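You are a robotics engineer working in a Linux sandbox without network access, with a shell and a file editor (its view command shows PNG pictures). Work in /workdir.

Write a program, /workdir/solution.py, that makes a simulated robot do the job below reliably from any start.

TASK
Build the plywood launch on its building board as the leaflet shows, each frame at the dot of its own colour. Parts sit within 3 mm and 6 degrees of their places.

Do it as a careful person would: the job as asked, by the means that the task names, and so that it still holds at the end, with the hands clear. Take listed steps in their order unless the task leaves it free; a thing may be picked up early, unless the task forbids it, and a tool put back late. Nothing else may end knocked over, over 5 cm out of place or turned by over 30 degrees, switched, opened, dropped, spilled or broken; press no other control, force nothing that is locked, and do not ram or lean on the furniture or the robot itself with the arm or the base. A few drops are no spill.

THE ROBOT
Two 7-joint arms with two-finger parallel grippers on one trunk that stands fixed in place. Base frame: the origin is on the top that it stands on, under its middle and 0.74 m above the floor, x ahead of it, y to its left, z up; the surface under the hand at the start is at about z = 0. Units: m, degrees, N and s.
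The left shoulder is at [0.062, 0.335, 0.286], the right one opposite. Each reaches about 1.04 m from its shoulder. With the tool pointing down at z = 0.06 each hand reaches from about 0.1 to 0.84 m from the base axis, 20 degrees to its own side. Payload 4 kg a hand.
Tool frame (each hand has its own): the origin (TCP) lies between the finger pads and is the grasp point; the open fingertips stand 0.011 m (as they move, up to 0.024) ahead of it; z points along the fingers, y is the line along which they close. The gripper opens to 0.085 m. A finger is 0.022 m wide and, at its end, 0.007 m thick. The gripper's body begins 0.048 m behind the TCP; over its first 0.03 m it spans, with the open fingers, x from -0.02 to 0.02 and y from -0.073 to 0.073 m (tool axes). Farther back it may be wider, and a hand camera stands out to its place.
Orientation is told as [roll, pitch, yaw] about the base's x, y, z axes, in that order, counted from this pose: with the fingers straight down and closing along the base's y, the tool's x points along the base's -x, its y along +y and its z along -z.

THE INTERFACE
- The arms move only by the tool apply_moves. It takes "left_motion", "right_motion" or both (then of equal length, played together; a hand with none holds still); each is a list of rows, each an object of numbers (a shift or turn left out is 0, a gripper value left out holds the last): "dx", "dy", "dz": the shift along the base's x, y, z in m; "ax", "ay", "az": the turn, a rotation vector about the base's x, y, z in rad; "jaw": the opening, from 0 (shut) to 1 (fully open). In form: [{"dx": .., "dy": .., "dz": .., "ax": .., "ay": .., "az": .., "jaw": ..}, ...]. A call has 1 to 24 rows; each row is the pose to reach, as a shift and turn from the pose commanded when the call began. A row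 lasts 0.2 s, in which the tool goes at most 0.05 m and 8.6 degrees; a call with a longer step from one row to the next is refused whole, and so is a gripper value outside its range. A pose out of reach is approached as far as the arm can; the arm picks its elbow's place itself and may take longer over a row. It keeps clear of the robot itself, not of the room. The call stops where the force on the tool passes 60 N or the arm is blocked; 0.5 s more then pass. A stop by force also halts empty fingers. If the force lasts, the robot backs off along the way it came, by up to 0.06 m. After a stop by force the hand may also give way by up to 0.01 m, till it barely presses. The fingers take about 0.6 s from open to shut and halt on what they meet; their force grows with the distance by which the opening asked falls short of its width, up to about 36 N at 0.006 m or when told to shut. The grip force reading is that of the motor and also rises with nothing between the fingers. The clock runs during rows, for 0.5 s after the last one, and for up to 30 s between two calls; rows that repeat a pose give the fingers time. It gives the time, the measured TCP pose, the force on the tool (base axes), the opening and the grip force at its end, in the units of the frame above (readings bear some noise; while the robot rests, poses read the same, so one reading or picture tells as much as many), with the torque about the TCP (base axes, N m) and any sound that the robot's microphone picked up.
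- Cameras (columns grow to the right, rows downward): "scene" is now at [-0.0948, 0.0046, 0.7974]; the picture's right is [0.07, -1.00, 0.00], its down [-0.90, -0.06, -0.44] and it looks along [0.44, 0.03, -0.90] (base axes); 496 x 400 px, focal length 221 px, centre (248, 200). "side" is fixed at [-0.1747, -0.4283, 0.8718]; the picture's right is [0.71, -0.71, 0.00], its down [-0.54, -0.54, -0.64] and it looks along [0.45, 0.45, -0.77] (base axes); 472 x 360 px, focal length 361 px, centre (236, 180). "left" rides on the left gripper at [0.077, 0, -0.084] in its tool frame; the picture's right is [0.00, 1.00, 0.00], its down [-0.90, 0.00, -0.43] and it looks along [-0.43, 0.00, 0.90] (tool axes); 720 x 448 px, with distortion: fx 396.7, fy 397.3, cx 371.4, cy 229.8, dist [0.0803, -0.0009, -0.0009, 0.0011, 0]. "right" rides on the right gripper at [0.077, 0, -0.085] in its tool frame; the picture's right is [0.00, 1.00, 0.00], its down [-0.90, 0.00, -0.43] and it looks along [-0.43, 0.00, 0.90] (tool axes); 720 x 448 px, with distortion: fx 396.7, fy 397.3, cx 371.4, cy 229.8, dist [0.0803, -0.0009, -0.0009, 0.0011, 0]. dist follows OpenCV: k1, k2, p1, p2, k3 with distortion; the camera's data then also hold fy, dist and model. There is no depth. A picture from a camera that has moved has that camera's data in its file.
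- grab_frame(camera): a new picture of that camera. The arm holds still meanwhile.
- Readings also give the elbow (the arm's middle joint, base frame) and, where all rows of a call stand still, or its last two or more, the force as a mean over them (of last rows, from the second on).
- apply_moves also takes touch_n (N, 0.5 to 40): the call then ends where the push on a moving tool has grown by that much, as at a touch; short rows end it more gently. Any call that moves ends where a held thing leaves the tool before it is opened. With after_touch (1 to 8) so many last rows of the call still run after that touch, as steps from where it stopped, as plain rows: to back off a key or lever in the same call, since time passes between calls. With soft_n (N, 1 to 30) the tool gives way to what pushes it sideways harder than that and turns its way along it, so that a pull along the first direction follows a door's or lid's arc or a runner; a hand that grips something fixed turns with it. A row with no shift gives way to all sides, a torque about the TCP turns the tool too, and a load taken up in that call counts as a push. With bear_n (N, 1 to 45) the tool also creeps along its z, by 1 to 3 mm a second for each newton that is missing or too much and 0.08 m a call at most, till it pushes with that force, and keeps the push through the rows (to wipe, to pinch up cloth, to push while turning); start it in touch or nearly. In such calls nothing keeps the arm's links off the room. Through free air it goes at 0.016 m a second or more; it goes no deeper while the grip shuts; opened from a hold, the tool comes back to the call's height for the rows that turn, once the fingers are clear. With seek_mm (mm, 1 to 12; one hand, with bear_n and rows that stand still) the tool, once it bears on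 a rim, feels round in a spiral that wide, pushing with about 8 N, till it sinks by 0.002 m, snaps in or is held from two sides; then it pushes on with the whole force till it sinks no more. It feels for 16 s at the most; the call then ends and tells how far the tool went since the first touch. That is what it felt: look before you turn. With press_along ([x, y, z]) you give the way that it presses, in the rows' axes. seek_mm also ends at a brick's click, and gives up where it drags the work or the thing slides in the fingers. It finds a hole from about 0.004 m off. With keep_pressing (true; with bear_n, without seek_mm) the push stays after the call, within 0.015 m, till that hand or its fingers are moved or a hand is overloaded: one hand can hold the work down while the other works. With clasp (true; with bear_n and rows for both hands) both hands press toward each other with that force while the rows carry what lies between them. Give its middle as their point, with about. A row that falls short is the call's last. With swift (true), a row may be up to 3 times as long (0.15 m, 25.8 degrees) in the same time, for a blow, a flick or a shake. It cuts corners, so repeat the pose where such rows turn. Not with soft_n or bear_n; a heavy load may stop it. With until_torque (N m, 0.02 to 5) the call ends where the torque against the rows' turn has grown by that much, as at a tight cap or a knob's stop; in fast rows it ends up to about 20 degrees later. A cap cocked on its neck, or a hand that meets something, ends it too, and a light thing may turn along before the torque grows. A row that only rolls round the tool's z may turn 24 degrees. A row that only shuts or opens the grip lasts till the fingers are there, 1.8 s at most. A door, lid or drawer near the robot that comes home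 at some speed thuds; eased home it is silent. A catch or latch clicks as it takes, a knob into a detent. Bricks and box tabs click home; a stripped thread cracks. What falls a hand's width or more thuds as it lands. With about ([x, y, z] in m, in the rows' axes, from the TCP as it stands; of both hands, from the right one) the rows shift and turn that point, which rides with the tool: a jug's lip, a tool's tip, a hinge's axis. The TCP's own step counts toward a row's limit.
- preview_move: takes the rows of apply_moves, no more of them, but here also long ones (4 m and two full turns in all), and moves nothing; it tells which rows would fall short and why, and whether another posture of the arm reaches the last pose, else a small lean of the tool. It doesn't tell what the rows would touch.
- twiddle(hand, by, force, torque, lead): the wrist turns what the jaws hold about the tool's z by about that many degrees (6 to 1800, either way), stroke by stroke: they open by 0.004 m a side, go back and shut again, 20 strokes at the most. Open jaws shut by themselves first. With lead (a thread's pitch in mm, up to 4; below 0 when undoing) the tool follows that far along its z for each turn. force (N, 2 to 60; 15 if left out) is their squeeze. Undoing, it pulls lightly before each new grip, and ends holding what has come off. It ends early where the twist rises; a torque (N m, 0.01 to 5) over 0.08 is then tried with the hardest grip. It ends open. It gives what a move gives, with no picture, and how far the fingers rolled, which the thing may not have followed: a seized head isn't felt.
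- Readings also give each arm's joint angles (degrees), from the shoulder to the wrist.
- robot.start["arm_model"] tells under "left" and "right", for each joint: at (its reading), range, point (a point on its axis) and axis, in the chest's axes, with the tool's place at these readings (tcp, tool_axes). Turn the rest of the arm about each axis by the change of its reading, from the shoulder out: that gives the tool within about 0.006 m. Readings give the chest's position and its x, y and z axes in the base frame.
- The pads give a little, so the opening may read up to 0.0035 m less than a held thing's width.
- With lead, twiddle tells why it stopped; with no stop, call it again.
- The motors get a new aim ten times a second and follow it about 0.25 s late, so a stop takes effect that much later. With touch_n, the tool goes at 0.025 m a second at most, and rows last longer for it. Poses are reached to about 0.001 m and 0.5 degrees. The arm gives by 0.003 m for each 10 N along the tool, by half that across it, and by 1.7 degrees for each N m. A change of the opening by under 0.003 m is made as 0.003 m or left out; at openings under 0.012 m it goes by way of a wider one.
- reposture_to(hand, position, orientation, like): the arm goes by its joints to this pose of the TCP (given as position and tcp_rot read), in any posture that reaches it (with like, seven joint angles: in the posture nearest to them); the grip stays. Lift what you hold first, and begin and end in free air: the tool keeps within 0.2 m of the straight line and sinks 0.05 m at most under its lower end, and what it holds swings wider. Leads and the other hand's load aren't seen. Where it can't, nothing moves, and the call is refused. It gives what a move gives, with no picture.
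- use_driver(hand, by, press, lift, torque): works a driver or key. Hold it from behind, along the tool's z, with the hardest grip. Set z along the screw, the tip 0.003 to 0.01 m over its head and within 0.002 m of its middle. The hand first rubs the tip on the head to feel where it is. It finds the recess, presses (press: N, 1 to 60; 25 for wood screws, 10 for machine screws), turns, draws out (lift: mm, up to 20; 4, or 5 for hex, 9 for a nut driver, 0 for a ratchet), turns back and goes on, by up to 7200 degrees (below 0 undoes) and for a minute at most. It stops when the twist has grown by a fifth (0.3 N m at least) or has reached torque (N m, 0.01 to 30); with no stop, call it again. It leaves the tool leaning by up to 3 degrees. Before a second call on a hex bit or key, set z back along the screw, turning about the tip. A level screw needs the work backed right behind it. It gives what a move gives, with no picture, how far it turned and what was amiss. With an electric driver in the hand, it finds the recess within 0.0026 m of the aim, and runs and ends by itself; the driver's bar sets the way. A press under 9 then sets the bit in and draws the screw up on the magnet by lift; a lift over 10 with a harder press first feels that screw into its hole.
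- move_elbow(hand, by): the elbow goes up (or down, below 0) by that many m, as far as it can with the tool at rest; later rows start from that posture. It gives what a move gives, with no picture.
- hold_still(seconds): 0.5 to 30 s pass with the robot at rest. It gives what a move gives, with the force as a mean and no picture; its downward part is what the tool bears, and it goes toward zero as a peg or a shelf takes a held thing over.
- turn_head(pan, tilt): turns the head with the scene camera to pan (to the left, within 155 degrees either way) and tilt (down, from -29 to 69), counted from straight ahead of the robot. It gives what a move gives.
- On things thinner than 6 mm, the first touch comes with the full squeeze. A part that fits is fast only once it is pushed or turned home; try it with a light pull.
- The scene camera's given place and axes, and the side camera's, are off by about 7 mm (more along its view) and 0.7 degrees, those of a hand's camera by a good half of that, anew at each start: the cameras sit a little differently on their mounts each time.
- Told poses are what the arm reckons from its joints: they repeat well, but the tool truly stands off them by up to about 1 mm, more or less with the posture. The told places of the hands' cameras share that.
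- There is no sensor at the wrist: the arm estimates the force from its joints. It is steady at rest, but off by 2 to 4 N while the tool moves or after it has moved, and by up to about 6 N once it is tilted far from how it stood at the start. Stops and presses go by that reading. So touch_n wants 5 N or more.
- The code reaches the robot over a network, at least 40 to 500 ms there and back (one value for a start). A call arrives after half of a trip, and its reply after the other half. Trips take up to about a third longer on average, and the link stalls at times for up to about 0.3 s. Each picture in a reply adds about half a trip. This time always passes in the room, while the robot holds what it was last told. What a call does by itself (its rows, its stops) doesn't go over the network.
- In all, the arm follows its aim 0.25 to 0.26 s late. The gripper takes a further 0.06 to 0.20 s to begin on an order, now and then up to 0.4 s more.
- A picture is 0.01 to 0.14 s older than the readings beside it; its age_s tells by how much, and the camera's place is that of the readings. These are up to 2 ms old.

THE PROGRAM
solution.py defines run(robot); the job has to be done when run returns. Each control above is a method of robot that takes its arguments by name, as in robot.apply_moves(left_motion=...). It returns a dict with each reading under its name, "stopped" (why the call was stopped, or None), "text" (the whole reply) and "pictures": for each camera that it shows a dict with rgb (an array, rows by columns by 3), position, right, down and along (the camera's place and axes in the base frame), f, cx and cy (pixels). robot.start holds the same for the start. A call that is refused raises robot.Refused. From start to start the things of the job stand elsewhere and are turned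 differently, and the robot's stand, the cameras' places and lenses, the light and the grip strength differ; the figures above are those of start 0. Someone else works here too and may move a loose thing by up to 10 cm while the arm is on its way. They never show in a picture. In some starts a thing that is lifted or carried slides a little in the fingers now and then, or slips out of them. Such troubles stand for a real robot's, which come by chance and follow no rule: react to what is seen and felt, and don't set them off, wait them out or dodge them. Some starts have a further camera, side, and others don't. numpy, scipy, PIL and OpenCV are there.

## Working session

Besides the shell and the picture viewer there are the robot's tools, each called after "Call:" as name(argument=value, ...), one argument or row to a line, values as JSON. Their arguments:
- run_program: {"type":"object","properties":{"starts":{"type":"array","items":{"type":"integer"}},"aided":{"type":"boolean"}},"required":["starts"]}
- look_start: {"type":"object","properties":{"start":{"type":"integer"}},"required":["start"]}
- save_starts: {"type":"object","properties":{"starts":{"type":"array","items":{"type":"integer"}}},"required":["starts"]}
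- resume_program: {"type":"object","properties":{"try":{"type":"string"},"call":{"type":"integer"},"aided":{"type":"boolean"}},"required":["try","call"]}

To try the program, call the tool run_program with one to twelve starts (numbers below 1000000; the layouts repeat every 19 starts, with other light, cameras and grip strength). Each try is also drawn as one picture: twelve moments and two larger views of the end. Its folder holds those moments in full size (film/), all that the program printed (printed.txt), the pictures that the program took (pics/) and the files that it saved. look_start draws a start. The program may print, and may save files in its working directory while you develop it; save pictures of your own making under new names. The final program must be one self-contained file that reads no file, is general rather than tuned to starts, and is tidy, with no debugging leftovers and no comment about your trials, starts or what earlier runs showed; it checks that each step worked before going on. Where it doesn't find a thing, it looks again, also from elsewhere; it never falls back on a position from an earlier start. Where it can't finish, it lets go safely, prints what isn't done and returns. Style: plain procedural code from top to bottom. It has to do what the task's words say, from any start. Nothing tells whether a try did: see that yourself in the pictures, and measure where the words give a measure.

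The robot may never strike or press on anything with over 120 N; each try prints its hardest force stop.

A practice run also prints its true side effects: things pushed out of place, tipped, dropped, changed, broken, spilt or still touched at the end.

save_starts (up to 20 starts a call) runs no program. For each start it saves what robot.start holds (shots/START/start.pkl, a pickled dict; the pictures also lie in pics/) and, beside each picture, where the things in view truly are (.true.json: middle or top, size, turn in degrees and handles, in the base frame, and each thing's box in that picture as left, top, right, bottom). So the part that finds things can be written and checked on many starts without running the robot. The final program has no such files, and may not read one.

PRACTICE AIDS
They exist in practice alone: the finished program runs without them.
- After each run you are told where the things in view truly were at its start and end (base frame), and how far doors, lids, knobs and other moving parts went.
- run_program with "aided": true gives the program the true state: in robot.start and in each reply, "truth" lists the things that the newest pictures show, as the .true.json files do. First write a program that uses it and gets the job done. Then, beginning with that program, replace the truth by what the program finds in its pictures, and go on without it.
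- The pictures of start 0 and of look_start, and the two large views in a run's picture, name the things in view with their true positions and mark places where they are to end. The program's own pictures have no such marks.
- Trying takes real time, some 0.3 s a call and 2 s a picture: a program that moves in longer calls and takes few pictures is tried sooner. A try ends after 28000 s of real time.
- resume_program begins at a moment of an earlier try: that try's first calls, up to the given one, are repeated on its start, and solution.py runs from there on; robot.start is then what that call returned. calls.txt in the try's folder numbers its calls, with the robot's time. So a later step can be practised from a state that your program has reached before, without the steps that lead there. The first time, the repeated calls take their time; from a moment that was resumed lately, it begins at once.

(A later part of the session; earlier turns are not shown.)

```bash
cd /workdir && sed -n 1440,1900p solution.py
```

```text
    "left": [(110, 0, 0.28, 110, 5), (90, 150, 0.40, 180, 20), (110, -20, 0.36, -100, 10),
             (-220, -40, 0.42, 180, 10), (-230, 230, 0.42, 180, 25)],
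    "right": [(150, 0, 0.28, -110, 5), (160, -50, 0.40, 190, 10), (190, 90, 0.38, 100, 15),
              (440, -20, 0.42, 180, 10), (430, 270, 0.42, 180, 25)],
}
BENCH = ((0.08, 0.08, 0), (0.42, 0.52))


def find_board():
    """The rough poses of the board and the leaflets, from the head's camera."""
    view = as_view("scene", cell["start"]["pictures"]["scene"])
    looks = [(*spot_board(view), view)]
    for pan, down in ((0, 64), (25, 60), (-25, 60), (0, 50), (50, 60), (-50, 60)):
        if looks[-1][0] < 1.47:
            send("turn_head", pan=pan, tilt=down)
            view = take_picture("scene")
            looks.append((*spot_board(view), view))
    merit, board, view = max(looks, key=lambda look: look[0])
    if merit < 1.3:
        raise Trouble("the building board wasn't found")
    cell["board"] = board
    cell["leaflets"] = [fit_leaflet(board @ shift(0.05, 0.265), [view], [0.1, 0.06, 0.15]), board @ shift(0.826, 0.277)]


def fit_leaflet(T, views, ranges):
    def place(x):
        return T @ nudge(np.r_[x[:2], 0, 0, 0, x[2]])

    return place(fit([(view, SHAPES["leaflet"], place) for view in views], [0.06, 0.05, 0.1], ranges)[0])


def tour(hand, turned=0):
    """The hand's pictures of its half of the bench, each with the readings that go with it."""
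    park(other(hand))
    set_opening(hand, FULL_OPENING)
    views = []
    for x, y, distance, yaw, lean in TOUR[hand]:
        for change in (turned, turned + 20, turned - 20):
            goal = looking_at(carry(cell["board"], (x * MM, y * MM, 0)), distance, yaw + change, lean)
            angles = best_posture(hand, [goal], load_of(hand))[0]
            if angles is not None:
                travel(hand, goal, angles)
                views.append(take_picture(hand))
                break
    return views


def rests_of(kind):
    return [shift(z=0.004 if kind in ("keel", "stringer", "mast") or kind.endswith("frame") else 0)]


def known_things(without=None):
    return [(SHAPES[thing["kind"]], thing["pose"]) for thing in cell["things"] if thing["pose"] is not None and thing is not without]


def survey():
    """Measures the cameras' mounts, the board, the racks and where the parts lie."""
    find_board()
    rough = cell["board"]
    views = {hand: tour(hand) for hand in HANDS}
    park("right")
    boards = [calibrate(hand, [views[hand][k] for k in (2, 0, 1)]) for hand in HANDS]
    board = cell["board"] = boards[0] @ nudge(six_of(inv(boards[0]) @ boards[1]) / 2)
    views = views["left"] + views["right"]
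    for view in views:
        view["pose"] = view["told"] @ cell["mount"][view["camera"]]
    cell["leaflets"] = [fit_leaflet(board @ inv(rough) @ T, views, [0.03, 0.025, 0.06]) for T in cell["leaflets"]]
    cell["fixtures"] = [(SHAPES["board"], board), (SHAPES["next kit"], board)]
    racks = {}
    for kind, middle in (("keel rack", (0.135, 0.16, 0)), ("frame rack", (-0.15, 0.06, 0))):
        T, sure = find(kind, views, [np.eye(4)], [], carry(board, middle), (0.22, 0.25))
        if sure > 0.2:
            cell["fixtures"].append((SHAPES[kind], T))
            racks[kind.split()[0]] = T[:3, 3]
    for thing in sorted(cell["things"], key=lambda thing: list(LOOKS).index(thing["kind"])):
        rack = racks.get(thing["kind"].split()[-1])
        if rack is None or not spot(thing, views, rack, (0.18, 0.18)):
            spot(thing, views, carry(board, BENCH[0]), BENCH[1])


def spot(thing, views, middle, reach):
    """Looks for a part in pictures and notes its pose; tells whether it is there."""
    others = known_things(thing)
    slots = [rack @ shift(x, y, 0.004) for model, rack in cell["fixtures"] if model is SHAPES["frame rack"] and thing["kind"].endswith("frame")
             for x in (-0.0525, 0, 0.0525) for y in (-0.065, 0.065)]
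    slots = [slot for slot in slots if all(difference(slot, T)[0] > 0.01 for _, T in others)]
    T, sure = find(thing["kind"], views, rests_of(thing["kind"]), others, middle, reach, slots)
    if sure < 0.17:
        return False
    note_pose(thing, T, leeway(thing["kind"]))
    if thing["kind"] == "wheelhouse":
        thing["bow"] = 0
        note_bow(thing, views)
    if thing["kind"] == "mast":
        stand = SHAPES["mast stand"]
        cell["fixtures"] = [fixture for fixture in cell["fixtures"] if fixture[0] is not stand] + [(stand, pose(T[:3, 3] * [1, 1, 0]))]
    return True


def note_pose(thing, T, ranges, views=()):
    """Notes where a loose part lies, how far it may be off that, and the pictures that its height rests on."""
    thing.update(pose=T, leeway=ranges, views=list(views), last=None)


def spot_fallen(thing, views, middle, reach):
    """Looks for a part that may lie in any way, then again from close by, and notes its pose; tells whether it is there."""
    kind, model, others = thing["kind"], SHAPES[thing["kind"]], obstacles(thing) + [(SHAPES["tape"], cell["board"])]
    radius = length(model["points"] - middle_of(model)).max()
    guesses = [thing["last"], seat_of(thing), find(kind, views, rests_of(kind), known_things(thing), middle, reach)[0]]
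    T, share, borne = find_fallen(kind, views, others, middle, reach, [T for T in guesses if T is not None])
    if share < 0.45 or borne < 0.05:
        return False
    middle = carry(T, middle_of(model))
    views = views_of(middle, 0.19 + radius, (-5, 10, -20, 25), 4)
    T, share, borne = find_fallen(kind, views, others, middle, (radius + 0.01,) * 2, [T])
    if share < 0.55 or borne < 0.25:
        return False
    if FITS[kind][0] == 0:
        T = T @ turn("z", np.degrees(np.arctan2(T[2, 1], T[2, 0])))
    flat, off = laid_flat(kind, T)
    if off < 0.0022:
        note_pose(thing, flat, np.array([0.004, 0.004, 0, 0, 0, min(0.004 / radius, 0.1)]))
    else:
        note_pose(thing, T, np.array([0.003] * 3 + [min(0.002 / radius, 0.1)] * 3), views)
    if kind == "wheelhouse":
        thing["bow"] = 0
        note_bow(thing, views)
    if thing is next_part():
        check_neighbours(thing, views)
    return True


def check_neighbours(thing, views):
    """Loses track of the other parts that the views no longer show where they were."""
    for near in [near for near in reversed(cell["things"]) if near is not thing and near["pose"] is not None]:
        model, T = SHAPES[near["kind"]], near["pose"]
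        whole, seen = [sum(len(edges_in_view(view, model, T, screens)[0]) for view in views) for screens in ([], obstacles(near))]
        if seen > max(150, 0.55 * whole):
            share = fit([(view, model, lambda x: T @ nudge(x)) for view in views], [0.0015] * 3 + [0.01, 0.01, 0.03],
                        [0.002, 0.002, 0, 0, 0, 0], obstacles(near))[1]
            if share < (0.25 if near["home"] else 0.45):
                lose_track(near, T, True)
                if near is next_part():
                    return


def note_bow(thing, views):
    """Adds what the views show of the way that the wheelhouse faces."""
    thing["bow"] += bow_first(thing["pose"], views, obstacles(thing))
    if thing["bow"] < 0:
        thing["pose"], thing["bow"] = thing["pose"] @ turn("z", 180), -thing["bow"]


def views_of(point, distance, leans, count):
    """Pictures of a point from several sides, by the hand that is best placed for it; somewhat shuffled from try to try."""
    options, points, random = [], cloud(obstacles()), np.random.default_rng(next_part()["tries"])
    for hand in HANDS:
        for yaw in range(0, 360, 30):
            for rank, lean in enumerate(leans):
                goal = looking_at(point, distance, yaw, lean)
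                angles, cost = best_posture(hand, [goal], load_with(FULL_OPENING), alone(hand))
                sight = np.linspace(carry(goal @ CAMERA_MOUNT, (0, 0, 0)), point, 30)[:-3]
                if angles is not None and hand_room(goal, FULL_OPENING, points) > 0.025 and to_furniture(sight).min() > 0.005:
                    options.append((cost + rank + random.uniform(0, 1), hand, yaw, goal))
                    break
    chosen, views = [], []
    for _, hand, yaw, goal in sorted(options, key=lambda option: option[0]):
        if len(chosen) < count and all(abs((yaw - seen + 180) % 360 - 180) > 80 for _, seen, _ in chosen):
            chosen.append((hand, yaw, goal))
    for hand, _, goal in sorted(chosen, key=lambda choice: choice[:2]):
        park(other(hand))
        if attempt(1, travel, hand, goal):
            set_opening(hand, FULL_OPENING)
            views.append(take_picture(hand))
            views[-1]["screens"] += [(SHAPES["leaflet stand"], T) for T in cell["leaflets"]]
    if not views:
        raise Trouble("no hand can look at the place")
    return views


def look_for(thing):
    """Finds a part anew: first about where it was last seen, then all over the bench, from two sets of places."""
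    def found(views, middle, reach):
        return (not thing["fallen"] and spot(thing, views, middle, reach)) or spot_fallen(thing, views, middle, reach)

    model = SHAPES[thing["kind"]]
    if thing["last"] is not None:
        last, radius = carry(thing["last"], middle_of(model)), length(model["points"]).max()
        if found(views_of(last * [1, 1, 0], 0.33 + radius / 2, (10, 25, -5), 4), last, (0.13 + radius,) * 2):
            return
    for turned in (0, 35):
        if found(tour("left", turned) + tour("right", -turned), carry(cell["board"], BENCH[0]), BENCH[1]):
            return
    thing["last"] = None
    raise Trouble(f"the {thing['kind']} wasn't found")


# ---------------------------------------------------------------- choosing a grip

HOVER = 0.06


def usual_grips(kind):
    """(Cost, the tool's pose in the part's frame, width) of the best ways to grip a part that stands upright."""
    for x, y, z, yaw, width, cost in GRIPS[kind]:
        for turned in range(0, 360, 30) if yaw is None else (yaw, yaw + 180):
            for lean in (0, 15, -15, 30, -30, 45, -45):
                sine = np.sin(np.radians(lean))
                tip = shift(x * MM, y * MM, z * MM + 0.011 * abs(sine)) @ turn("z", turned) @ shift(-0.008 * sine)
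                yield cost, tip @ turn("y", lean) @ TOOL_DOWN @ shift(z=-fingertip(width * MM)), width * MM


def pinch_grips(kind, axis, low, high, taper=0.01, slant=0):
    """The same for the ways to pinch a pair of faces, from any side; those that the pads cover well cost least."""
    skin, k, width = carry(turn("y", -slant), SHAPES[kind]["skin"]), "xyz".index(axis), (high - low) * MM
    one, two = [skin[abs(skin[:, k] / MM - level) < 0.51 * taper] for level in (low + taper / 2, high - taper / 2)]
    if width > FULL_OPENING - 0.0079 or not len(two):
        return
    contact = one[cdist(np.delete(one, k, 1), np.delete(two, k, 1)).min(1) < 0.0035]
    across = pose(np.eye(3)[k] * (low + high) / 2 * MM) @ (turn("z", 90), np.eye(4), turn("x", 90))[k]
    spins = [turn("y", slant) @ turn("z", spin) for spin in range(0, 180, 20 if FITS[kind][0] == 0 and axis == "y" else 180)]
    for T in [across @ turn("y", angle) @ turn("z", flip) for angle in range(0, 360, 15) for flip in (0, 180)]:
        u, _, v = carry(inv(T), contact).T
        lever = carry(inv(T), skin.mean(0))[[0, 2]]
        for offset in np.linspace(u.min() - 0.006, u.max() + 0.006, 11):
            strip = 0.011 - abs(u - offset)
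            for tip in v[strip > 0].min(initial=1) + np.array([3.3, 4, 4.7, 6, 9, 14]) * MM:
                inside = np.minimum(strip, tip - v)
                if 0.0028 < inside.max() and tip < 1:
                    covered = np.c_[u, v][inside > 0]
                    cost = 2.2 + 0.008 / (inside.max() - 0.0016) + 0.01 / (length(np.ptp(covered, axis=0)) + 0.002) + 20 * length(covered.mean(0) - lever)
                    for spin in spins:
                        yield cost, spin @ T @ shift(offset, 0, tip - fingertip(width)), width


@functools.cache
def grips_of(kind):
    grips = list(usual_grips(kind)) + [grip for faces in PINCHES[kind] for grip in pinch_grips(kind, *faces)]
    return [np.array(column) for column in zip(*grips)]


def ranked_grips(kind, T, steepest, shuffle):
    """(Cost, grip, width) of the grips that come down on a part at this pose, cheapest first, the pinches somewhat shuffled."""
    costs, grips, widths = grips_of(kind)
    leans = 180 - tilt(T @ grips)
    order = np.argsort(costs + leans / 30 + (costs > 2) * np.random.default_rng(0).uniform(0, shuffle, len(costs)))
    for k in order[leans[order] < steepest]:
        if bench_room(T @ grips[k], widths[k]) > 0.0012 and hand_room(grips[k], widths[k], SHAPES[kind]["skin"], 0) > -0.4 * MM:
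            yield costs[k] + leans[k] / 30, grips[k], widths[k]


def jaw_room(tool, width, points):
    """The opening at which the fingers best pass a part of this width, and what its lack of room costs."""
    best, shut = (np.inf, None), hand_room(tool, width, points)
    for gap, cost in ((0.008, 0), (0.0055, 0.3), (0.004, 0.6), (0.0025, 1.4), (0.0016, 8)):
        if shut > 0.0003 and cost < best[0]:
            wide = min(width + 2 * gap, FULL_OPENING)
            room = min(hand_room(tool, wide, points), shut)
            if room > 0.0003:
                best = min(best, (cost + 500 * max(0.005 - room, 0) + 8 * (room < 0.0012), wide))
    return best[::-1]


def cloud_near(T, thing):
    """Points of all other things near a part at this pose. The board and the racks are lowered, as fingertips may graze them."""
    points = np.r_[cloud(cell["fixtures"]) - 0.002 * UP, cloud(known_things(thing))]
    return points[length(points - T[:3, 3]) < 0.26]


def seat_of(thing):
    """Where a part is to go, as the part under it stands."""
    for host in cell["things"]:
        if host["kind"] == FITS[thing["kind"]][3] and host["home"]:
            return host["pose"] @ inv(host["seat"]) @ thing["seat"]
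    return cell["board"] @ thing["seat"]


def plan_seat(hand, thing, in_hand, width):
    """The best way to put a part that is held so in its place: (cost, the part's pose, the opening to let go, posture)."""
    period, lean, best = FITS[thing["kind"]][0], 180 - tilt(in_hand), (np.inf, None, None, None)
    if lean > 55:
        return best
    seat, points = seat_of(thing), cloud_near(seat_of(thing), thing)
    for yaw in range(0, 360, period or 30):
        tool = seat @ turn("z", yaw) @ inv(in_hand)
        wide, cost = jaw_room(tool, width, points)
        cost += lean / 30
        if period == 0:  # The other hand's camera is to see a small, round part between the fingers.
            cost += 2 * (unit(shoulder(other(hand)) * [1, 1, 0] - seat[:3, 3]) @ tool[:3, 1]) ** 2
        if cost < best[0]:
            angles, strain = best_posture(hand, [shift(z=HOVER) @ tool, tool], load_with(wide, thing["kind"], in_hand), alone(hand))
            if cost + strain < best[0]:
                best = (cost + strain, seat @ turn("z", yaw), wide, angles)
    return best


def seating_grips(thing):
    """(Cost, grip, width) of a choice of the grips that have room where the part is fitted."""
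    seat, points, grips = seat_of(thing), cloud_near(seat_of(thing), thing), []
    for cost, grip, width in ranked_grips(thing["kind"], seat, 50, 4):
        tight = min(jaw_room(seat @ turn("z", yaw) @ grip, width, points)[1] for yaw in range(0, 360, FITS[thing["kind"]][0] or 180))
        if tight < np.inf:
            grips.append((cost + tight + (180 - tilt(grip)) / 30, grip, width))
        if len(grips) == 300:
            break
    return sorted(grips, key=lambda grip: grip[0])


def partners(grips, first, first_width, needed=0.003):
    """(Cost, grip, width) of those of the grips with which a second hand can come in and the first can then leave."""
    wider = 2 * HANDOVER_GAP
    for cost, grip, width in grips:
        stages = [(first, first_width, grip @ shift(z=-back), width + wider) for back in (0, 0.025, 0.06)]
        stages += [(grip, width, first @ shift(z=-back), first_width + wider) for back in (0, 0.025, 0.06)]
        room = 0.008
        for a, a_width, b, b_width in stages + [(*stage[2:], *stage[:2]) for stage in stages]:
            if room > needed:
                room = hand_room(a, a_width, carry(b, hand_edges(round(b_width, 4))), room)
        if room > needed:
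            yield cost + 400 * (0.008 - room), grip, width


def can_stand(kind, grip, width):
    """Whether a part that is gripped so can be stood upright on the mat."""
    return kind not in ("keel", "mast") and not kind.endswith("frame") and tilt(grip) > 130 and bench_room(grip, width) > 0.0012


def way_to(tool):
    """The tool's poses on the way in to a grip and up from it."""
    return [tool @ shift(z=-0.08), tool, shift(z=HOVER) @ tool, shift(z=HOVER + 0.03) @ tool]


def plan_grip(thing, to_seat):
    """The best (hand, grip, width, opening) to take a part; if to_seat, counting the way on to its place."""
    kind, points, best, spare = thing["kind"], cloud_near(thing["pose"], thing), (np.inf, None), 60
    second_grips = functools.cache(lambda: seating_grips(thing))
    _, usual, across = next(usual_grips(kind))
    has_place = functools.cache(lambda hand: bool(plan_aside(hand, kind, inv(usual), across, np.eye(4))))

    def onward(hand, grip, width, limit):
        if not to_seat:
            return 10 * (not can_stand(kind, grip, width)) + 10 * (not has_place(hand))
        straight = plan_seat(hand, thing, inv(grip), width)[0]
        if straight < np.inf or limit < 6:
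            return straight
        return 9 if can_stand(kind, grip, width) else 6 + next(partners(second_grips(), grip, width), [24])[0]

    for cost, grip, width in ranked_grips(kind, thing["pose"], 60, 2):
        if cost + 0.3 > best[0] or spare < 0:
            break
        tool = thing["pose"] @ grip
        wide, tight = jaw_room(tool, width, points)
        for hand in HANDS:
            total = cost + tight + thing["failed"].count((hand, round(heading(tool) / 30))) * 3
            if total < best[0]:
                total += best_posture(hand, way_to(tool), load_with(wide), alone(hand))[1]
            if total < best[0]:
                total += onward(hand, grip, width, best[0] - total)
                spare -= 1 if best[0] < 25 else 0.2
            if total < best[0]:
                best = (total, (hand, grip, width, wide))
    return best[1]


# ---------------------------------------------------------------- pushing a part into the open

def pushes(thing, own, points):
    """(Cost, bearing, offset from the middle, distance) of the pushes that a lying part can follow.

    Those cost least that leave it where the fingers have room to grip it, on level ground, far from the walls and the robot."""
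    heights, centre, spread = relief(obstacles(thing), 0.002, 0), pose(own.mean(0)), own[:, :2].var(0).sum()
    about = np.concatenate([own[::len(own) // 60] + carry(turn("z", yaw), (gap, 0, 0)) for yaw in range(0, 360, 45) for gap in (0.008, 0.018)])
    sunk = (own[:, 2] < heights(own) - 0.002).sum()
    grips = list(ranked_grips(thing["kind"], thing["pose"], 50, 4))
    grips = [grips[k] for k in np.unique((np.linspace(0, 1, 50, endpoint=False) ** 2 * len(grips)).astype(int)) if grips]
    x, y = np.linalg.eigh(np.cov(own[:, :2].T))[1][:, 1]
    bearings = np.r_[np.degrees(np.arctan2(y, x)) + np.arange(0, 360, 22.5), heading(cell["board"]) + np.arange(0, 360, 90)]
    for bearing, part in itertools.product(bearings, (0, 0.2, -0.2, 0.4, -0.4)):
        ahead, across, _ = turn("z", bearing)[:3, :3].T
        aside = part * np.ptp(own @ across)
        for k, distance in enumerate(np.arange(0.004, 0.11 if part else 0.25, 0.004)):
            rate = distance / (spread + aside ** 2)
            moved = centre @ pose(rate * spread * ahead) @ turn("z", -np.degrees(rate * aside)) @ inv(centre)
            if abs(rate * aside) > 0.8 or (own[:, 2] < heights(carry(moved, own)) - 0.002).sum() > 1.2 * sunk + 2:
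                break
            if k in (1, 3, 6, 10, 15, 20, 26, 36, 48, 61):
                near = carry(moved, about)
                walls = np.minimum(to_furniture(near), np.minimum(*[to_robot(near, hand, alone(hand)) for hand in HANDS]))
                rise = heights(near) - np.median(heights(carry(moved, own)))
                cramped = np.mean((rise > 0.002) + 0.2 * (rise < -0.002) + np.clip(1 - walls / 0.12, 0, 2))
                free = sum(hand_room(moved @ thing["pose"] @ grip, min(width + 0.008, FULL_OPENING), points, 0.002) > 0.0015 for _, grip, width in grips)
                yield 20 * cramped + 12 / (1 + free / 2) + 10 * distance + 4 * abs(part), bearing, aside, distance


def free_run(tool, points, ahead):
    """How far the shut hand can go from this pose in a direction before it meets one of the points."""
    sides = hand_boxes(0).reshape(-1, 3, 2) * MM
    crossings = (carry(inv(tool), points)[:, None, :, None] - sides) / (ahead @ tool[:3, :3] + 1e-9)[:, None]
    enter, leave = crossings.min(3).max(2), crossings.max(3).min(2)
    return enter[(enter < leave) & (leave > 0)].min(initial=1)


def pushing_poses(own, points, bearing, aside):
    """(Cost, pose) at which the shut fingers can come down among the points, right behind a part, to push it on this bearing."""
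    ahead, across, _ = turn("z", bearing)[:3, :3].T
    for lean, yaw, off in itertools.product((0, 25, -25, 45, -45), (0, 90, 180, 270), [np.sign(aside)] if aside else (0, 1, -1, 1.8, -1.8)):
        tips = upright((own.mean(0) + aside * across - 0.3 * ahead) * [1, 1, 0], bearing + yaw, lean)
        corners = carry(tips, hand_corners(0))
        lowest = corners[corners[:, 2] < corners[:, 2].min() + 0.0005].mean(0)
        tips = pose(tips[:3, 3] * [1, 1, 0] - lowest + 0.005 * off * across) @ tips
        for height in np.arange(own[:, 2].min() + 0.0005, own[:, 2].max() - 0.002, 0.004)[:8]:
            run, higher = [free_run(shift(z=height + rise) @ tips, own[::len(own) // 400 + 1], ahead) for rise in (0, 0.0025)]
            tool = pose(height * UP + (run - 0.003) * ahead) @ tips
            if higher < min(run + 0.012, 0.6) and hand_room(tool, 0, points) > 0.001 and free_run(tool @ shift(z=-0.06), own, tool[:3, 2]) > 0.06:
                yield abs(lean) / 20 + abs(off) / 4 + 100 * (height - own[:, 2].min()), tool
                break


def plan_push(thing):
    """The hand, its pose, its posture and the shift that best bring a part into the open; somewhat shuffled from try to try."""
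    points, own = cloud_near(thing["pose"], thing), carry(thing["pose"], SHAPES[thing["kind"]]["skin"])
    poses, random = functools.cache(lambda *line: list(pushing_poses(own, points, *line))), np.random.default_rng(len(thing["failed"]))
    best = (np.inf,)
    for cost, bearing, aside, distance in sorted((cost + random.uniform(0, 2), *rest) for cost, *rest in pushes(thing, own, points)):
        way = carry(turn("z", bearing), (distance + 0.003, 0, 0))
        for more, tool in poses(bearing, aside) if cost < best[0] else ():
            path = [tool @ shift(z=-0.06), tool, pose(way / 2) @ tool, pose(way) @ tool, pose(way) @ tool @ shift(z=-0.06)]
            if cost + more < best[0] and all(hand_room(T, 0, points) > 0.001 for T in path) and free_run(tool, points, unit(way)) > length(way):
                for hand in HANDS:
                    angles = best_posture(hand, path, load_with(0), alone(hand))[0]
                    if angles is not None:
                        best = (cost + more, hand, tool, angles, way)
    return best[1:]


def push(thing, hand, tool, angles, way):
    """Pushes a part along with the shut fingers, gently."""
    park(other(hand))
    set_opening(hand, 0)
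    travel(hand, tool @ shift(z=-0.06), angles)
    thing["failed"].append("pushed")
    lose_track(thing, pose(way) @ thing["pose"], True)
    if not move(hand, tool, 0.004, touch_n=10)["stopped"] or difference(tool_pose(hand), tool)[0] < 0.002:
        move(hand, pose(way) @ tool, 0.004, touch_n=14)
        move(hand, pose(-0.002 * unit(way)) @ tool_pose(hand))
    move_freely(hand, tool_pose(hand) @ shift(z=-0.06), 0.01)


# ---------------------------------------------------------------- taking a part

def look_closely(hand, thing, views, part):
    """Adds a picture and gives the part's pose, fitted anew; it is Trouble if the part isn't where it was."""
    kind, screens, ranges = thing["kind"], obstacles(thing), part * thing["leeway"]
    views.append(take_picture(hand))
    T, share = settle(kind, thing["pose"], views[-1:], screens, ranges)
    if share < 0.4:
        lose_track(thing, thing["pose"], thing["fallen"] or thing["tries"] > 2)
        raise Trouble(f"the {kind} isn't where it was")
    thing["pose"] = settle(kind, T, views, screens, ranges / 3)[0] if len(views) > 1 else T
    return thing["pose"]
```

```bash
cd /workdir && sed -n 1900,2347p solution.py
```

```text
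def take(hand, kind, grip, width, wide, look):
    """Brings the open fingers in about a part, whose pose look() measures on the way, and shuts them on it."""
    depth = fingertip(width) - carry(inv(grip), SHAPES[kind]["points"])[:, 2].min()
    move_freely(hand, look(np.array([0.7, 1, 0.5, 1, 0.5, 1])) @ grip @ shift(z=-min(depth + 0.012, 0.05)))
    tool = look(0.4) @ grip
    move_freely(hand, tool @ shift(z=-min(depth + 0.004, 0.045)))
    for _ in range(3):
        if move(hand, tool, 0.005, touch_n=8)["stopped"] or difference(tool_pose(hand), tool)[0] < 0.0005:
            break
    if difference(tool_pose(hand), tool)[0] > 0.0025:
        raise Trouble(f"the fingers met something on the way to the {kind}")
    set_opening(hand, 0)
    if not holds(hand, width):
        set_opening(hand, wide)
        raise Trouble(f"the fingers missed the {kind}")


def hover_at(hand, tool, wide):
    """Brings the opened hand to before a grip."""
    park(other(hand))
    set_opening(hand, wide)
    travel(hand, tool @ shift(z=-0.08), best_posture(hand, way_to(tool), load_with(wide))[0])


def way_out(thing, tool):
    """The shift after which a part that is held so can go straight up without taking along what lies over it."""
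    others = [(model, T) for model, T in obstacles() if length(carry(T, model["skin"]) - tool[:3, 3]).min() < 0.3]
    points = np.r_[part_points(thing["kind"], tool @ thing["in hand"], 400), carry(tool, hand_edges(round(thing["width"], 4))[::2])]
    points = points + np.random.default_rng(0).uniform(-1.5, 1.5, points.shape) * MM
    points = points[~hidden(points, points, others)]

    def caught(way):
        legs = [hidden(points + way, points, others), hidden(points + way + 0.15 * UP, points + way, others), to_furniture(points + way) < 0]
        return np.sum(legs) + 5 * way.any() + 100 * length(way)

    ways = [far * unit(carry(turn("z", yaw), (1, 0, rise))) for far in (0.006, 0.012, 0.024, 0.04) for rise in (0.15, 1) for yaw in range(0, 360, 30)]
    return min([np.zeros(3)] + ways * int(caught(np.zeros(3)) > 5), key=caught)


def pick(thing, to_seat=True):
    """Takes a part and lifts it clear; gives the hand that holds it."""
    choice = plan_grip(thing, to_seat)
    hopeless = choice is None or (thing["fallen"] and "pushed" not in (["pushed"] + thing["failed"])[-2:])
    pushing = hopeless and plan_push(thing)
    if pushing:
        push(thing, *pushing)
        raise Trouble(f"the {thing['kind']} lay badly and was pushed along")
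    if choice is None:
        lose_track(thing, thing["pose"], True)
        raise Trouble(f"no hand can get at the {thing['kind']}")
    hand, grip, width, wide = choice
    tool, views = thing["pose"] @ grip, list(thing["views"])
    thing["failed"].append((hand, round(heading(tool) / 30)))
    hover_at(hand, tool, wide)
    try:
        take(hand, thing["kind"], grip, width, wide, lambda part: look_closely(hand, thing, views, part))
    except Trouble:
        move(hand, tool_pose(hand) @ shift(z=min(-0.08 - (inv(tool) @ tool_pose(hand))[2, 3], 0)))
        if thing["pose"] is not None:
            lose_track(thing, thing["pose"], True)
        raise
    thing.update({"width": width, "in hand": inv(grip), "pose": None})
    cell["held"][hand] = thing
    tool = tool_pose(hand)
    if thing["fallen"]:
        tool = pose(way_out(thing, tool)) @ tool
        move(hand, tool, 0.004)
    move(hand, shift(z=0.024) @ tool, 0.008)
    move_freely(hand, shift(z=HOVER) @ tool)
    thing["failed"].pop()
    return hand


def fit_in_hand(hand, views, leeway):
    """Sets right how the part lies in the hand; tells whether the views show it there."""
    thing, tool = cell["held"][hand], tool_pose(hand)
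    model, pads = SHAPES[thing["kind"]], tool @ shift(z=fingertip(thing["width"]) - 0.008)

    def place(x):
        return pads @ nudge(x) @ inv(pads) @ tool @ thing["in hand"]

    swing = leeway / max(length(carry(inv(pads) @ held_pose(hand), model["points"])).max(), 0.04)
    x, share, count = fit([(view, model, place) for view in views], [leeway, 0.0015, leeway, 0.012, swing, 0.012],
                          [leeway, 0.002, leeway, 0, swing, 0], obstacles())
    if share > 0.4:
        thing["in hand"] = inv(tool) @ place(x)
    return share > 0.4


def both_views():
    """A picture by each hand, in which the other hand may hide things."""
    views = [take_picture(hand) for hand in HANDS]
    for hand, view in zip(HANDS, views):
        view["screens"].append((hand_shape(opening(other(hand)), 15), tool_pose(other(hand))))
    return views


# ---------------------------------------------------------------- passing a part from hand to hand

HANDOVER_GAP = 0.005
HANDOVER_BACK = 0.13


def plan_meeting(hand, grip, width):
    """Where the hands best meet, low over the bench: the part's pose and the postures of the holding and the taking arm."""
    thing, taker, random = cell["held"][hand], other(hand), np.random.default_rng(0)
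    grips = {hand: inv(thing["in hand"]), taker: grip}
    left, right = grips["left"][:3, 2], grips["right"][:3, 2]
    facing = Rotation.align_vectors([(0, -1, 0), -UP], unit(np.array([left - right, left + right + 0.01 * grip[:3, 0]])), weights=[10, 1])[0]
    loads, heights, best = {hand: load_of(hand), taker: load_with(width + 2 * HANDOVER_GAP)}, skyline(), (np.inf,)
    for _ in range(80):
        turned = Rotation.from_rotvec(random.normal(0, [0.3, 0.6, 0.4]) * random.uniform(0.3, 1.3)) * facing
        place = np.array([random.uniform(0.3, 0.46), random.uniform(-0.3, 0.2), 0])
        T = pose(place, turned.as_matrix()) @ pose(-grip[:3, 3])
        riders = np.concatenate([carry(T @ grips[h] @ shift(z=-back), loads[h]) for h in HANDS for back in (0, HANDOVER_BACK)])
        for rise in (0.04, 0.08):
            goal = shift(z=(heights(riders) - riders[:, 2]).max() + rise) @ T
            cost = 8 * (goal @ grip)[2, 3] + 10 * heights(place)
            if cost + 0.6 < best[0] and to_furniture(riders + (goal - T)[:3, 3]).min() > 0.02:
                first, strain = best_posture(hand, [goal @ grips[hand], goal @ grips[hand] @ shift(z=-HANDOVER_BACK)], loads[hand], alone(hand))
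                if cost + strain < best[0]:
                    second, more = best_posture(taker, [goal @ grip @ shift(z=-HANDOVER_BACK), goal @ grip], np.array([[0, 0, -0.2]]), [first])
                    if cost + strain + more < best[0] and arm_room(taker, second[None], loads[taker], [first])[0] > 0.01:
                        best = (cost + strain + more, goal, first, second)
    return best[1:]


def hand_over(hand):
    """Passes the held part to the other hand, in a grip with which that one can fit it; tells whether there is such a grip."""
    thing, taker = cell["held"][hand], other(hand)
    options = itertools.islice(partners(seating_grips(thing), inv(thing["in hand"]), thing["width"]), 30)
    options = [(cost + plan_seat(taker, thing, inv(grip), width)[0], grip, width) for cost, grip, width in options]
    for cost, grip, width in sorted(options, key=lambda option: option[0])[:8]:
        meeting = plan_meeting(hand, grip, width) if cost < np.inf else ()
        if meeting:
            break
    else:
        return False

    def look(part):
        views = both_views()
        if not fit_in_hand(hand, views, 0.005 * np.max(part)) and not fit_in_hand(hand, views, 0.015):
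            raise Trouble(f"the {thing['kind']} wasn't seen in the hand")
        if not any(partners([(0, grip, width)], inv(thing["in hand"]), thing["width"], 0.001)):
            raise Trouble(f"the {thing['kind']} has slid out of the other hand's reach")
        return held_pose(hand)

    T, first, second = meeting
    wide, start, leaving = width + 2 * HANDOVER_GAP, T @ grip @ shift(z=-HANDOVER_BACK), taker
    park(taker)
    set_opening(taker, wide)
    travel(hand, T @ inv(thing["in hand"]), first)
    travel(taker, start, second)
    try:
        move_freely(taker, start @ shift(z=HANDOVER_BACK - 0.08))
        take(taker, thing["kind"], grip, width, wide, look)
        in_hand, loose, leaving = inv(tool_pose(taker)) @ held_pose(hand), thing["width"] + 2 * HANDOVER_GAP, hand
        thing.update({"width": width, "in hand": in_hand})
        cell["held"] = {taker: thing}
        set_opening(hand, loose)
    finally:
        move(leaving, tool_pose(leaving) @ shift(z=-0.03), 0.008)
        move(leaving, tool_pose(leaving) @ shift(z=-0.1 if leaving == hand else -0.04))
    park(hand)
    return True


# ---------------------------------------------------------------- putting a part aside

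def over_board(thing):
    points = carry(inv(cell["board"]) @ thing["pose"], SHAPES[thing["kind"]]["points"])
    return (to_box(points, np.array([-0.03, -0.058, 0]), np.array([0.3, 0.058, 0.2])) < 0).any()


def free_places(kind, rest):
    """(Cost, pose) at which a part, resting so, would be on the bare mat, those with room about them and in good reach first."""
    board, taken = cell["board"], np.ones((300, 300), np.uint8)
    taken[tuple((carry(inv(board), cloud(obstacles()))[:, :2] / 0.005 + 150).astype(int).clip(0, 299).T)] = 0
    room = cv2.distanceTransform(cv2.erode(taken, np.ones((2, 2))), cv2.DIST_L2, 5) * 0.005
    places = np.array([shift(x, y) @ turn("z", yaw) @ rest for x in np.arange(-0.36, 0.49, 0.03)
                       for y in np.arange(-0.15, 0.34, 0.03) for yaw in range(0, 360, 45)])
    points = part_points(kind, np.eye(4), 60) @ places[:, :3, :3].transpose(0, 2, 1) + places[:, None, :3, 3]
    spare = room[tuple(np.moveaxis((points[..., :2] / 0.005 + 150).astype(int).clip(0, 299), -1, 0))]
    points, places = carry(board, points), board @ places
    spare = functools.reduce(np.minimum, [spare, to_furniture(points) - 0.02] + [to_robot(points, hand) - 0.03 for hand in HANDS]).min(1)
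    stretch = np.min([abs(length((points.mean(1) - shoulder(hand))[:, :2]) - 0.36) for hand in HANDS], 0)
    costs = 60 * np.maximum(0.05 - spare, 0) + 5 * stretch
    return [(costs[k], places[k]) for k in np.argsort(costs) if spare[k] > 0.012]


def plan_aside(hand, kind, in_hand, width, rest):
    """The best place on the mat for a part that is held so: its pose there, the opening to let go, and the arm's posture."""
    points, best, places = cloud(obstacles()), (np.inf,), free_places(kind, rest)
    places = [(cost + 2 * length((T - tool_pose(hand))[:3, 3]), T) for cost, T in places if length(T[:3, 3] - shoulder(hand)) < 0.8]
    for cost, T in sorted(places, key=lambda place: place[0])[:500]:
        if cost + 0.5 < best[0]:
            tool = T @ inv(in_hand)
            wide, tight = jaw_room(tool, width, points)
            angles, strain = best_posture(hand, [shift(z=HOVER) @ tool, tool], load_with(width, kind, in_hand), alone(hand))
            if cost + tight + strain < best[0]:
                best = (cost + tight + strain, T, wide, angles)
    return best[1:]


def put_aside(hand):
    """Puts the held part on a free piece of the mat: upright where the grip allows, else as it hangs."""
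    thing = cell["held"][hand]
    kind, in_hand, width = thing["kind"], thing["in hand"], thing["width"]
    park(other(hand))
    stood = can_stand(kind, inv(in_hand), width) and plan_aside(hand, kind, in_hand, width, np.eye(4))
    place = stood or plan_aside(hand, kind, in_hand, width, shift(z=load_of(hand)[:, 2].max()) @ TOOL_DOWN @ in_hand)
    if not place:
        raise Trouble(f"there is no free place for the {kind}")
    T, wide, angles = place
    tool = T @ inv(in_hand)
    travel(hand, shift(z=HOVER) @ tool, angles)
    move_freely(hand, shift(z=0.012) @ tool)
    move(hand, shift(z=-0.005) @ tool, 0.001, touch_n=5)
    note_pose(thing, T, leeway(kind))
    if thing["fallen"] or not stood:
        lose_track(thing, T, True)
    let_go(hand, wide)


def let_go(hand, wide):
    """Opens the fingers and takes the hand up."""
    del cell["held"][hand]
    set_opening(hand, wide)
    move_freely(hand, shift(z=HOVER) @ tool_pose(hand), 0.008)


# ---------------------------------------------------------------- fitting a part

def built():
    """The board and the parts that are in their places, as (shape, pose)."""
    return [(SHAPES["board"], cell["board"])] + [(SHAPES[thing["kind"]], thing["pose"]) for thing in cell["things"] if thing["home"]]


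def watch(hand):
    """Brings the other hand to where its camera sees, from the side, the hovering part and its place below."""
    model, watcher, tool = SHAPES[cell["held"][hand]["kind"]], other(hand), shift(z=-HOVER) @ tool_pose(hand)
    T = tool @ cell["held"][hand]["in hand"]
    point = carry(T, model["points"].mean(0)) + 0.008 * UP
    screens, points = built() + [(hand_shape(opening(hand), 15), tool)], cloud(obstacles() + [(model, T), (model, held_pose(hand))])
    rivals = [joints(hand), reach(hand, [joints(hand)], tool)[0][0]]
    set_opening(watcher, FULL_OPENING)
    load, heights, options, ranked = load_of(watcher), skyline(), [], []
    for yaw in range(0, 360, 15):
        for distance, lean in ((0.23, -30), (0.27, -25), (0.32, -20)):
            goal = looking_at(point, distance, yaw, lean)
            eye = carry(goal @ CAMERA_MOUNT, (0, 0, 0))
            seen = 1 - hidden(eye, carry(T, model["points"][::5]), screens).mean()
            options.append((15 * distance + 2 * abs(unit(eye - point) @ tool[:3, 0]) - 2 * np.log(seen + 0.02), goal))
    for cost, goal in sorted(options, key=lambda option: option[0]):
        if (len(ranked) < 3 or cost + 0.4 < min(option[0] for option in ranked)) and to_robot(carry(goal, load), watcher, rivals).min() > 0.03:
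            angles, strain = best_posture(watcher, [goal], load, rivals, 0.03)
            if angles is not None and hand_room(goal, FULL_OPENING, points) > 0.025:
                ranked.append((cost + strain + 3 * (not way_is_clear(watcher, joints(watcher), angles, load, heights)), goal, angles))
    for cost, goal, angles in sorted(ranked, key=lambda option: option[0]):
        try:
            return travel(watcher, goal, angles)
        except Blocked as trouble:
            continue
    raise Trouble("the other hand has no place to watch from")


def boat_views(thing, T):
    """A picture by each hand, with the cameras' poses set right by what they show of the board and the boat."""
    views, boat, about = both_views(), merged(built()), pose(T[:3, 3])
    for view in views:
        x, share, count = fit([(view, boat, lambda x: about @ nudge(x) @ inv(about))], [0.0015] * 3 + [0.004] * 3,
                              [0.003, 0.003, 0.0015, 0, 0, 0], [(SHAPES[thing["kind"]], T)])
        view["pose"] = about @ inv(nudge(x)) @ inv(about) @ view["pose"]
    for host in cell["things"]:
        if host["kind"] == FITS[thing["kind"]][3]:
            host["pose"] = refit(host, views, [(SHAPES[thing["kind"]], T)], np.zeros(6))[0]
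    return views


def refit(thing, views, screens, ranges):
    """The pose of a part that stands on the boat, fitted anew, and the share of its edges that the views show."""
    def place(x):
        return thing["pose"] @ nudge(x)

    spreads = [0.001, 0.001, 0.001, 0.01, 0.01, max(0.02, ranges[5]) if FITS[thing["kind"]][0] else 1e-6]
    x, share, _ = fit([(view, SHAPES[thing["kind"]], place) for view in views], spreads, ranges if any(ranges) else None, obstacles(thing) + screens)
    return place(x), share


def measure(hand, leeway):
    """Sets right how the part lies in the hand, from new pictures; tells whether they show it there."""
    return fit_in_hand(hand, boat_views(cell["held"][hand], held_pose(hand)), leeway)


def aim(hand, seat):
    """The tool's pose that puts the held part at the seat."""
    thing, T = cell["held"][hand], held_pose(hand)
    if FITS[thing["kind"]][0] == 0:
        seat = seat @ turn("z", heading(inv(seat) @ T))
    return seat @ inv(thing["in hand"])


def twist(thing):
    """Degrees by which a part is turned from its place."""
    period = FITS[thing["kind"]][0]
    return (heading(inv(seat_of(thing)) @ thing["pose"]) + period / 2) % period - period / 2 if period else 0


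def sits_home(thing):
    """Whether a part's pose is that of its place. A frame may be more askew, as it is set square before its deck goes on."""
    off = inv(seat_of(thing)) @ thing["pose"]
    return length(off[:3, 3]) < 0.0026 and tilt(off) < 5 and abs(twist(thing)) < (12 if thing["kind"].endswith("frame") else 5)


def frames_under(thing):
    """The frames that a part, if it is a deck, is to cover."""
    return [frame for frame in cell["things"] if thing["kind"].endswith("deck") and frame["kind"].endswith("frame")
            and frame["home"] and difference(frame["seat"], thing["seat"])[0] < 0.1]


def askew(frame):
    return abs(twist(frame)) > 3 and frame["failed"].count("askew") < 2


def check_frames(hand):
    """Measures how the frames stand that the held part is to cover; it is Trouble if one is askew."""
    thing = cell["held"][hand]
    views = boat_views(thing, held_pose(hand)) if frames_under(thing) else []
    for frame in frames_under(thing):
        T, share = refit(frame, views, [(SHAPES[thing["kind"]], held_pose(hand))], [0, 0, 0, 0, 0, 0.16])
        if share > 0.35:
            frame["pose"] = T
    if any(askew(frame) for frame in frames_under(thing)):
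        raise Trouble(f"a frame under the {thing['kind']} stands askew")


def set_square(frame):
    """Turns a frame square in its slot."""
    frame["failed"].append("askew")
    choice = plan_grip(frame, True)
    if choice:
        hand, grip, width, wide = choice
        hover_at(hand, frame["pose"] @ grip, wide)
        try:
            take(hand, frame["kind"], grip, width, wide, lambda part: frame["pose"])
            frame["pose"] = frame["pose"] @ turn("z", -twist(frame))
            move(hand, frame["pose"] @ grip)
        finally:
            set_opening(hand, wide)
            move(hand, shift(z=HOVER) @ tool_pose(hand), 0.008)


def insert(hand):
    """Fits the held part in its place, lets go, and checks that it sits there."""
    thing = cell["held"][hand]
    kind, (_, clear, entry, _) = thing["kind"], FITS[thing["kind"]]
    _, seat, wide, angles = plan_seat(hand, thing, thing["in hand"], thing["width"])
    if seat is None:
        raise Trouble(f"the {kind} needs another grip")
    turned = inv(seat_of(thing)) @ seat
    travel(hand, shift(z=HOVER) @ seat @ inv(thing["in hand"]), angles)
    watch(hand)
    check_frames(hand)
    for _ in range(4):
        if not measure(hand, 0.005) and not measure(hand, 0.015):
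            raise Trouble(f"the {kind} wasn't seen in the hand")
        move_freely(hand, shift(z=(clear + 10) * MM) @ aim(hand, seat_of(thing) @ turned), 0.02)
        for _ in range(3):
            move_exactly(hand, shift(z=(entry + 3) * MM) @ aim(hand, seat_of(thing) @ turned))
            measure(hand, 0.002)
            miss = six_of(inv(aim(hand, seat_of(thing) @ turned) @ thing["in hand"]) @ held_pose(hand))
            if length(miss[:2]) < 0.001 and length(miss[3:]) < 0.015:
                break
        move_exactly(hand, shift(z=(entry + 2) * MM) @ aim(hand, seat_of(thing) @ turned))
        goal = aim(hand, seat_of(thing) @ turned)
        move(hand, shift(z=-0.003) @ goal, 0.002, touch_n=10)
        measure(hand, 0.002)
        gap = (inv(seat_of(thing)) @ held_pose(hand))[2, 3]
        if gap < np.clip(0.3 * entry, 2, 4) * MM:
            break
        move_freely(hand, shift(z=HOVER - gap) @ tool_pose(hand), 0.01)
    else:
        thing["jammed"] = True
        raise Trouble(f"the {kind} didn't go home")
    note_pose(thing, held_pose(hand), leeway(kind))
    let_go(hand, wide)
    views = boat_views(thing, thing["pose"])
    thing["pose"], share = refit(thing, views, [], [0.002] * 3 + [0] * 3)
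    thing["home"] = share > 0.5 and sits_home(thing)
    if not thing["home"]:
        lose_track(thing, thing["pose"], True)
        raise Trouble(f"the {kind} doesn't seem to sit in its place")
    park(other(hand))


# ---------------------------------------------------------------- the job

TRIES = 12


def build(thing):
    """One try at the next part."""
    thing["tries"] += 1
    for hand in list(cell["held"]):
        put_aside(hand)
    if thing.pop("jammed", False):
        check_neighbours(thing, views_of(seat_of(thing)[:3, 3], 0.3, (-5, 10, -20, 25), 4))
    for loose in cell["things"]:
        if loose["pose"] is None and (loose is thing or loose["last"] is not None):
            look_for(loose)
            loose["home"] = sits_home(loose)
    if thing is not next_part():
        return
    for loose in cell["things"]:
        if loose is not thing and not loose["home"] and loose["pose"] is not None and over_board(loose):
            put_aside(pick(loose, to_seat=False))
    for frame in filter(askew, frames_under(thing)):
        set_square(frame)
    if thing["kind"] == "wheelhouse" and thing["bow"] < 3:
        note_bow(thing, views_of(carry(thing["pose"], middle_of(SHAPES["wheelhouse"])), 0.25, (-15, 0, 15), 2))
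    hand = pick(thing)
    if plan_seat(hand, thing, thing["in hand"], thing["width"])[1] is None and hand_over(hand):
        hand = other(hand)
    insert(hand)


def clear_hands():
    """Puts down what is still held, if need be right where it is, and takes the hands away."""
    for hand in list(cell["held"]):
        if not attempt(1, put_aside, hand) and hand in cell["held"]:
            move(hand, shift(z=-0.4) @ tool_pose(hand), 0.005, touch_n=5)
            let_go(hand, opening(hand) + 0.01)
    for hand in HANDS:
        park(hand)


def run(robot):
    cell.update(robot=robot, start=robot.start, reading=robot.start, mount={}, mat={}, held={}, parked={}, fixtures=[], leaflets=[],
                things=[{"kind": kind, "seat": shift(x * MM, y * MM, z * MM), "pose": None, "last": None, "home": False,
                         "fallen": False, "tries": 0, "failed": []} for kind, x, y, z in BUILD])
    if attempt(2, survey):
        while next_part() and next_part()["tries"] < TRIES:
            attempt(1, build, next_part())
        attempt(3, clear_hands)
    missing = [thing["kind"] for thing in cell["things"] if not thing["home"]]
    print("Not fitted: " + ", ".join(missing) if missing else "The launch is built.")
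```

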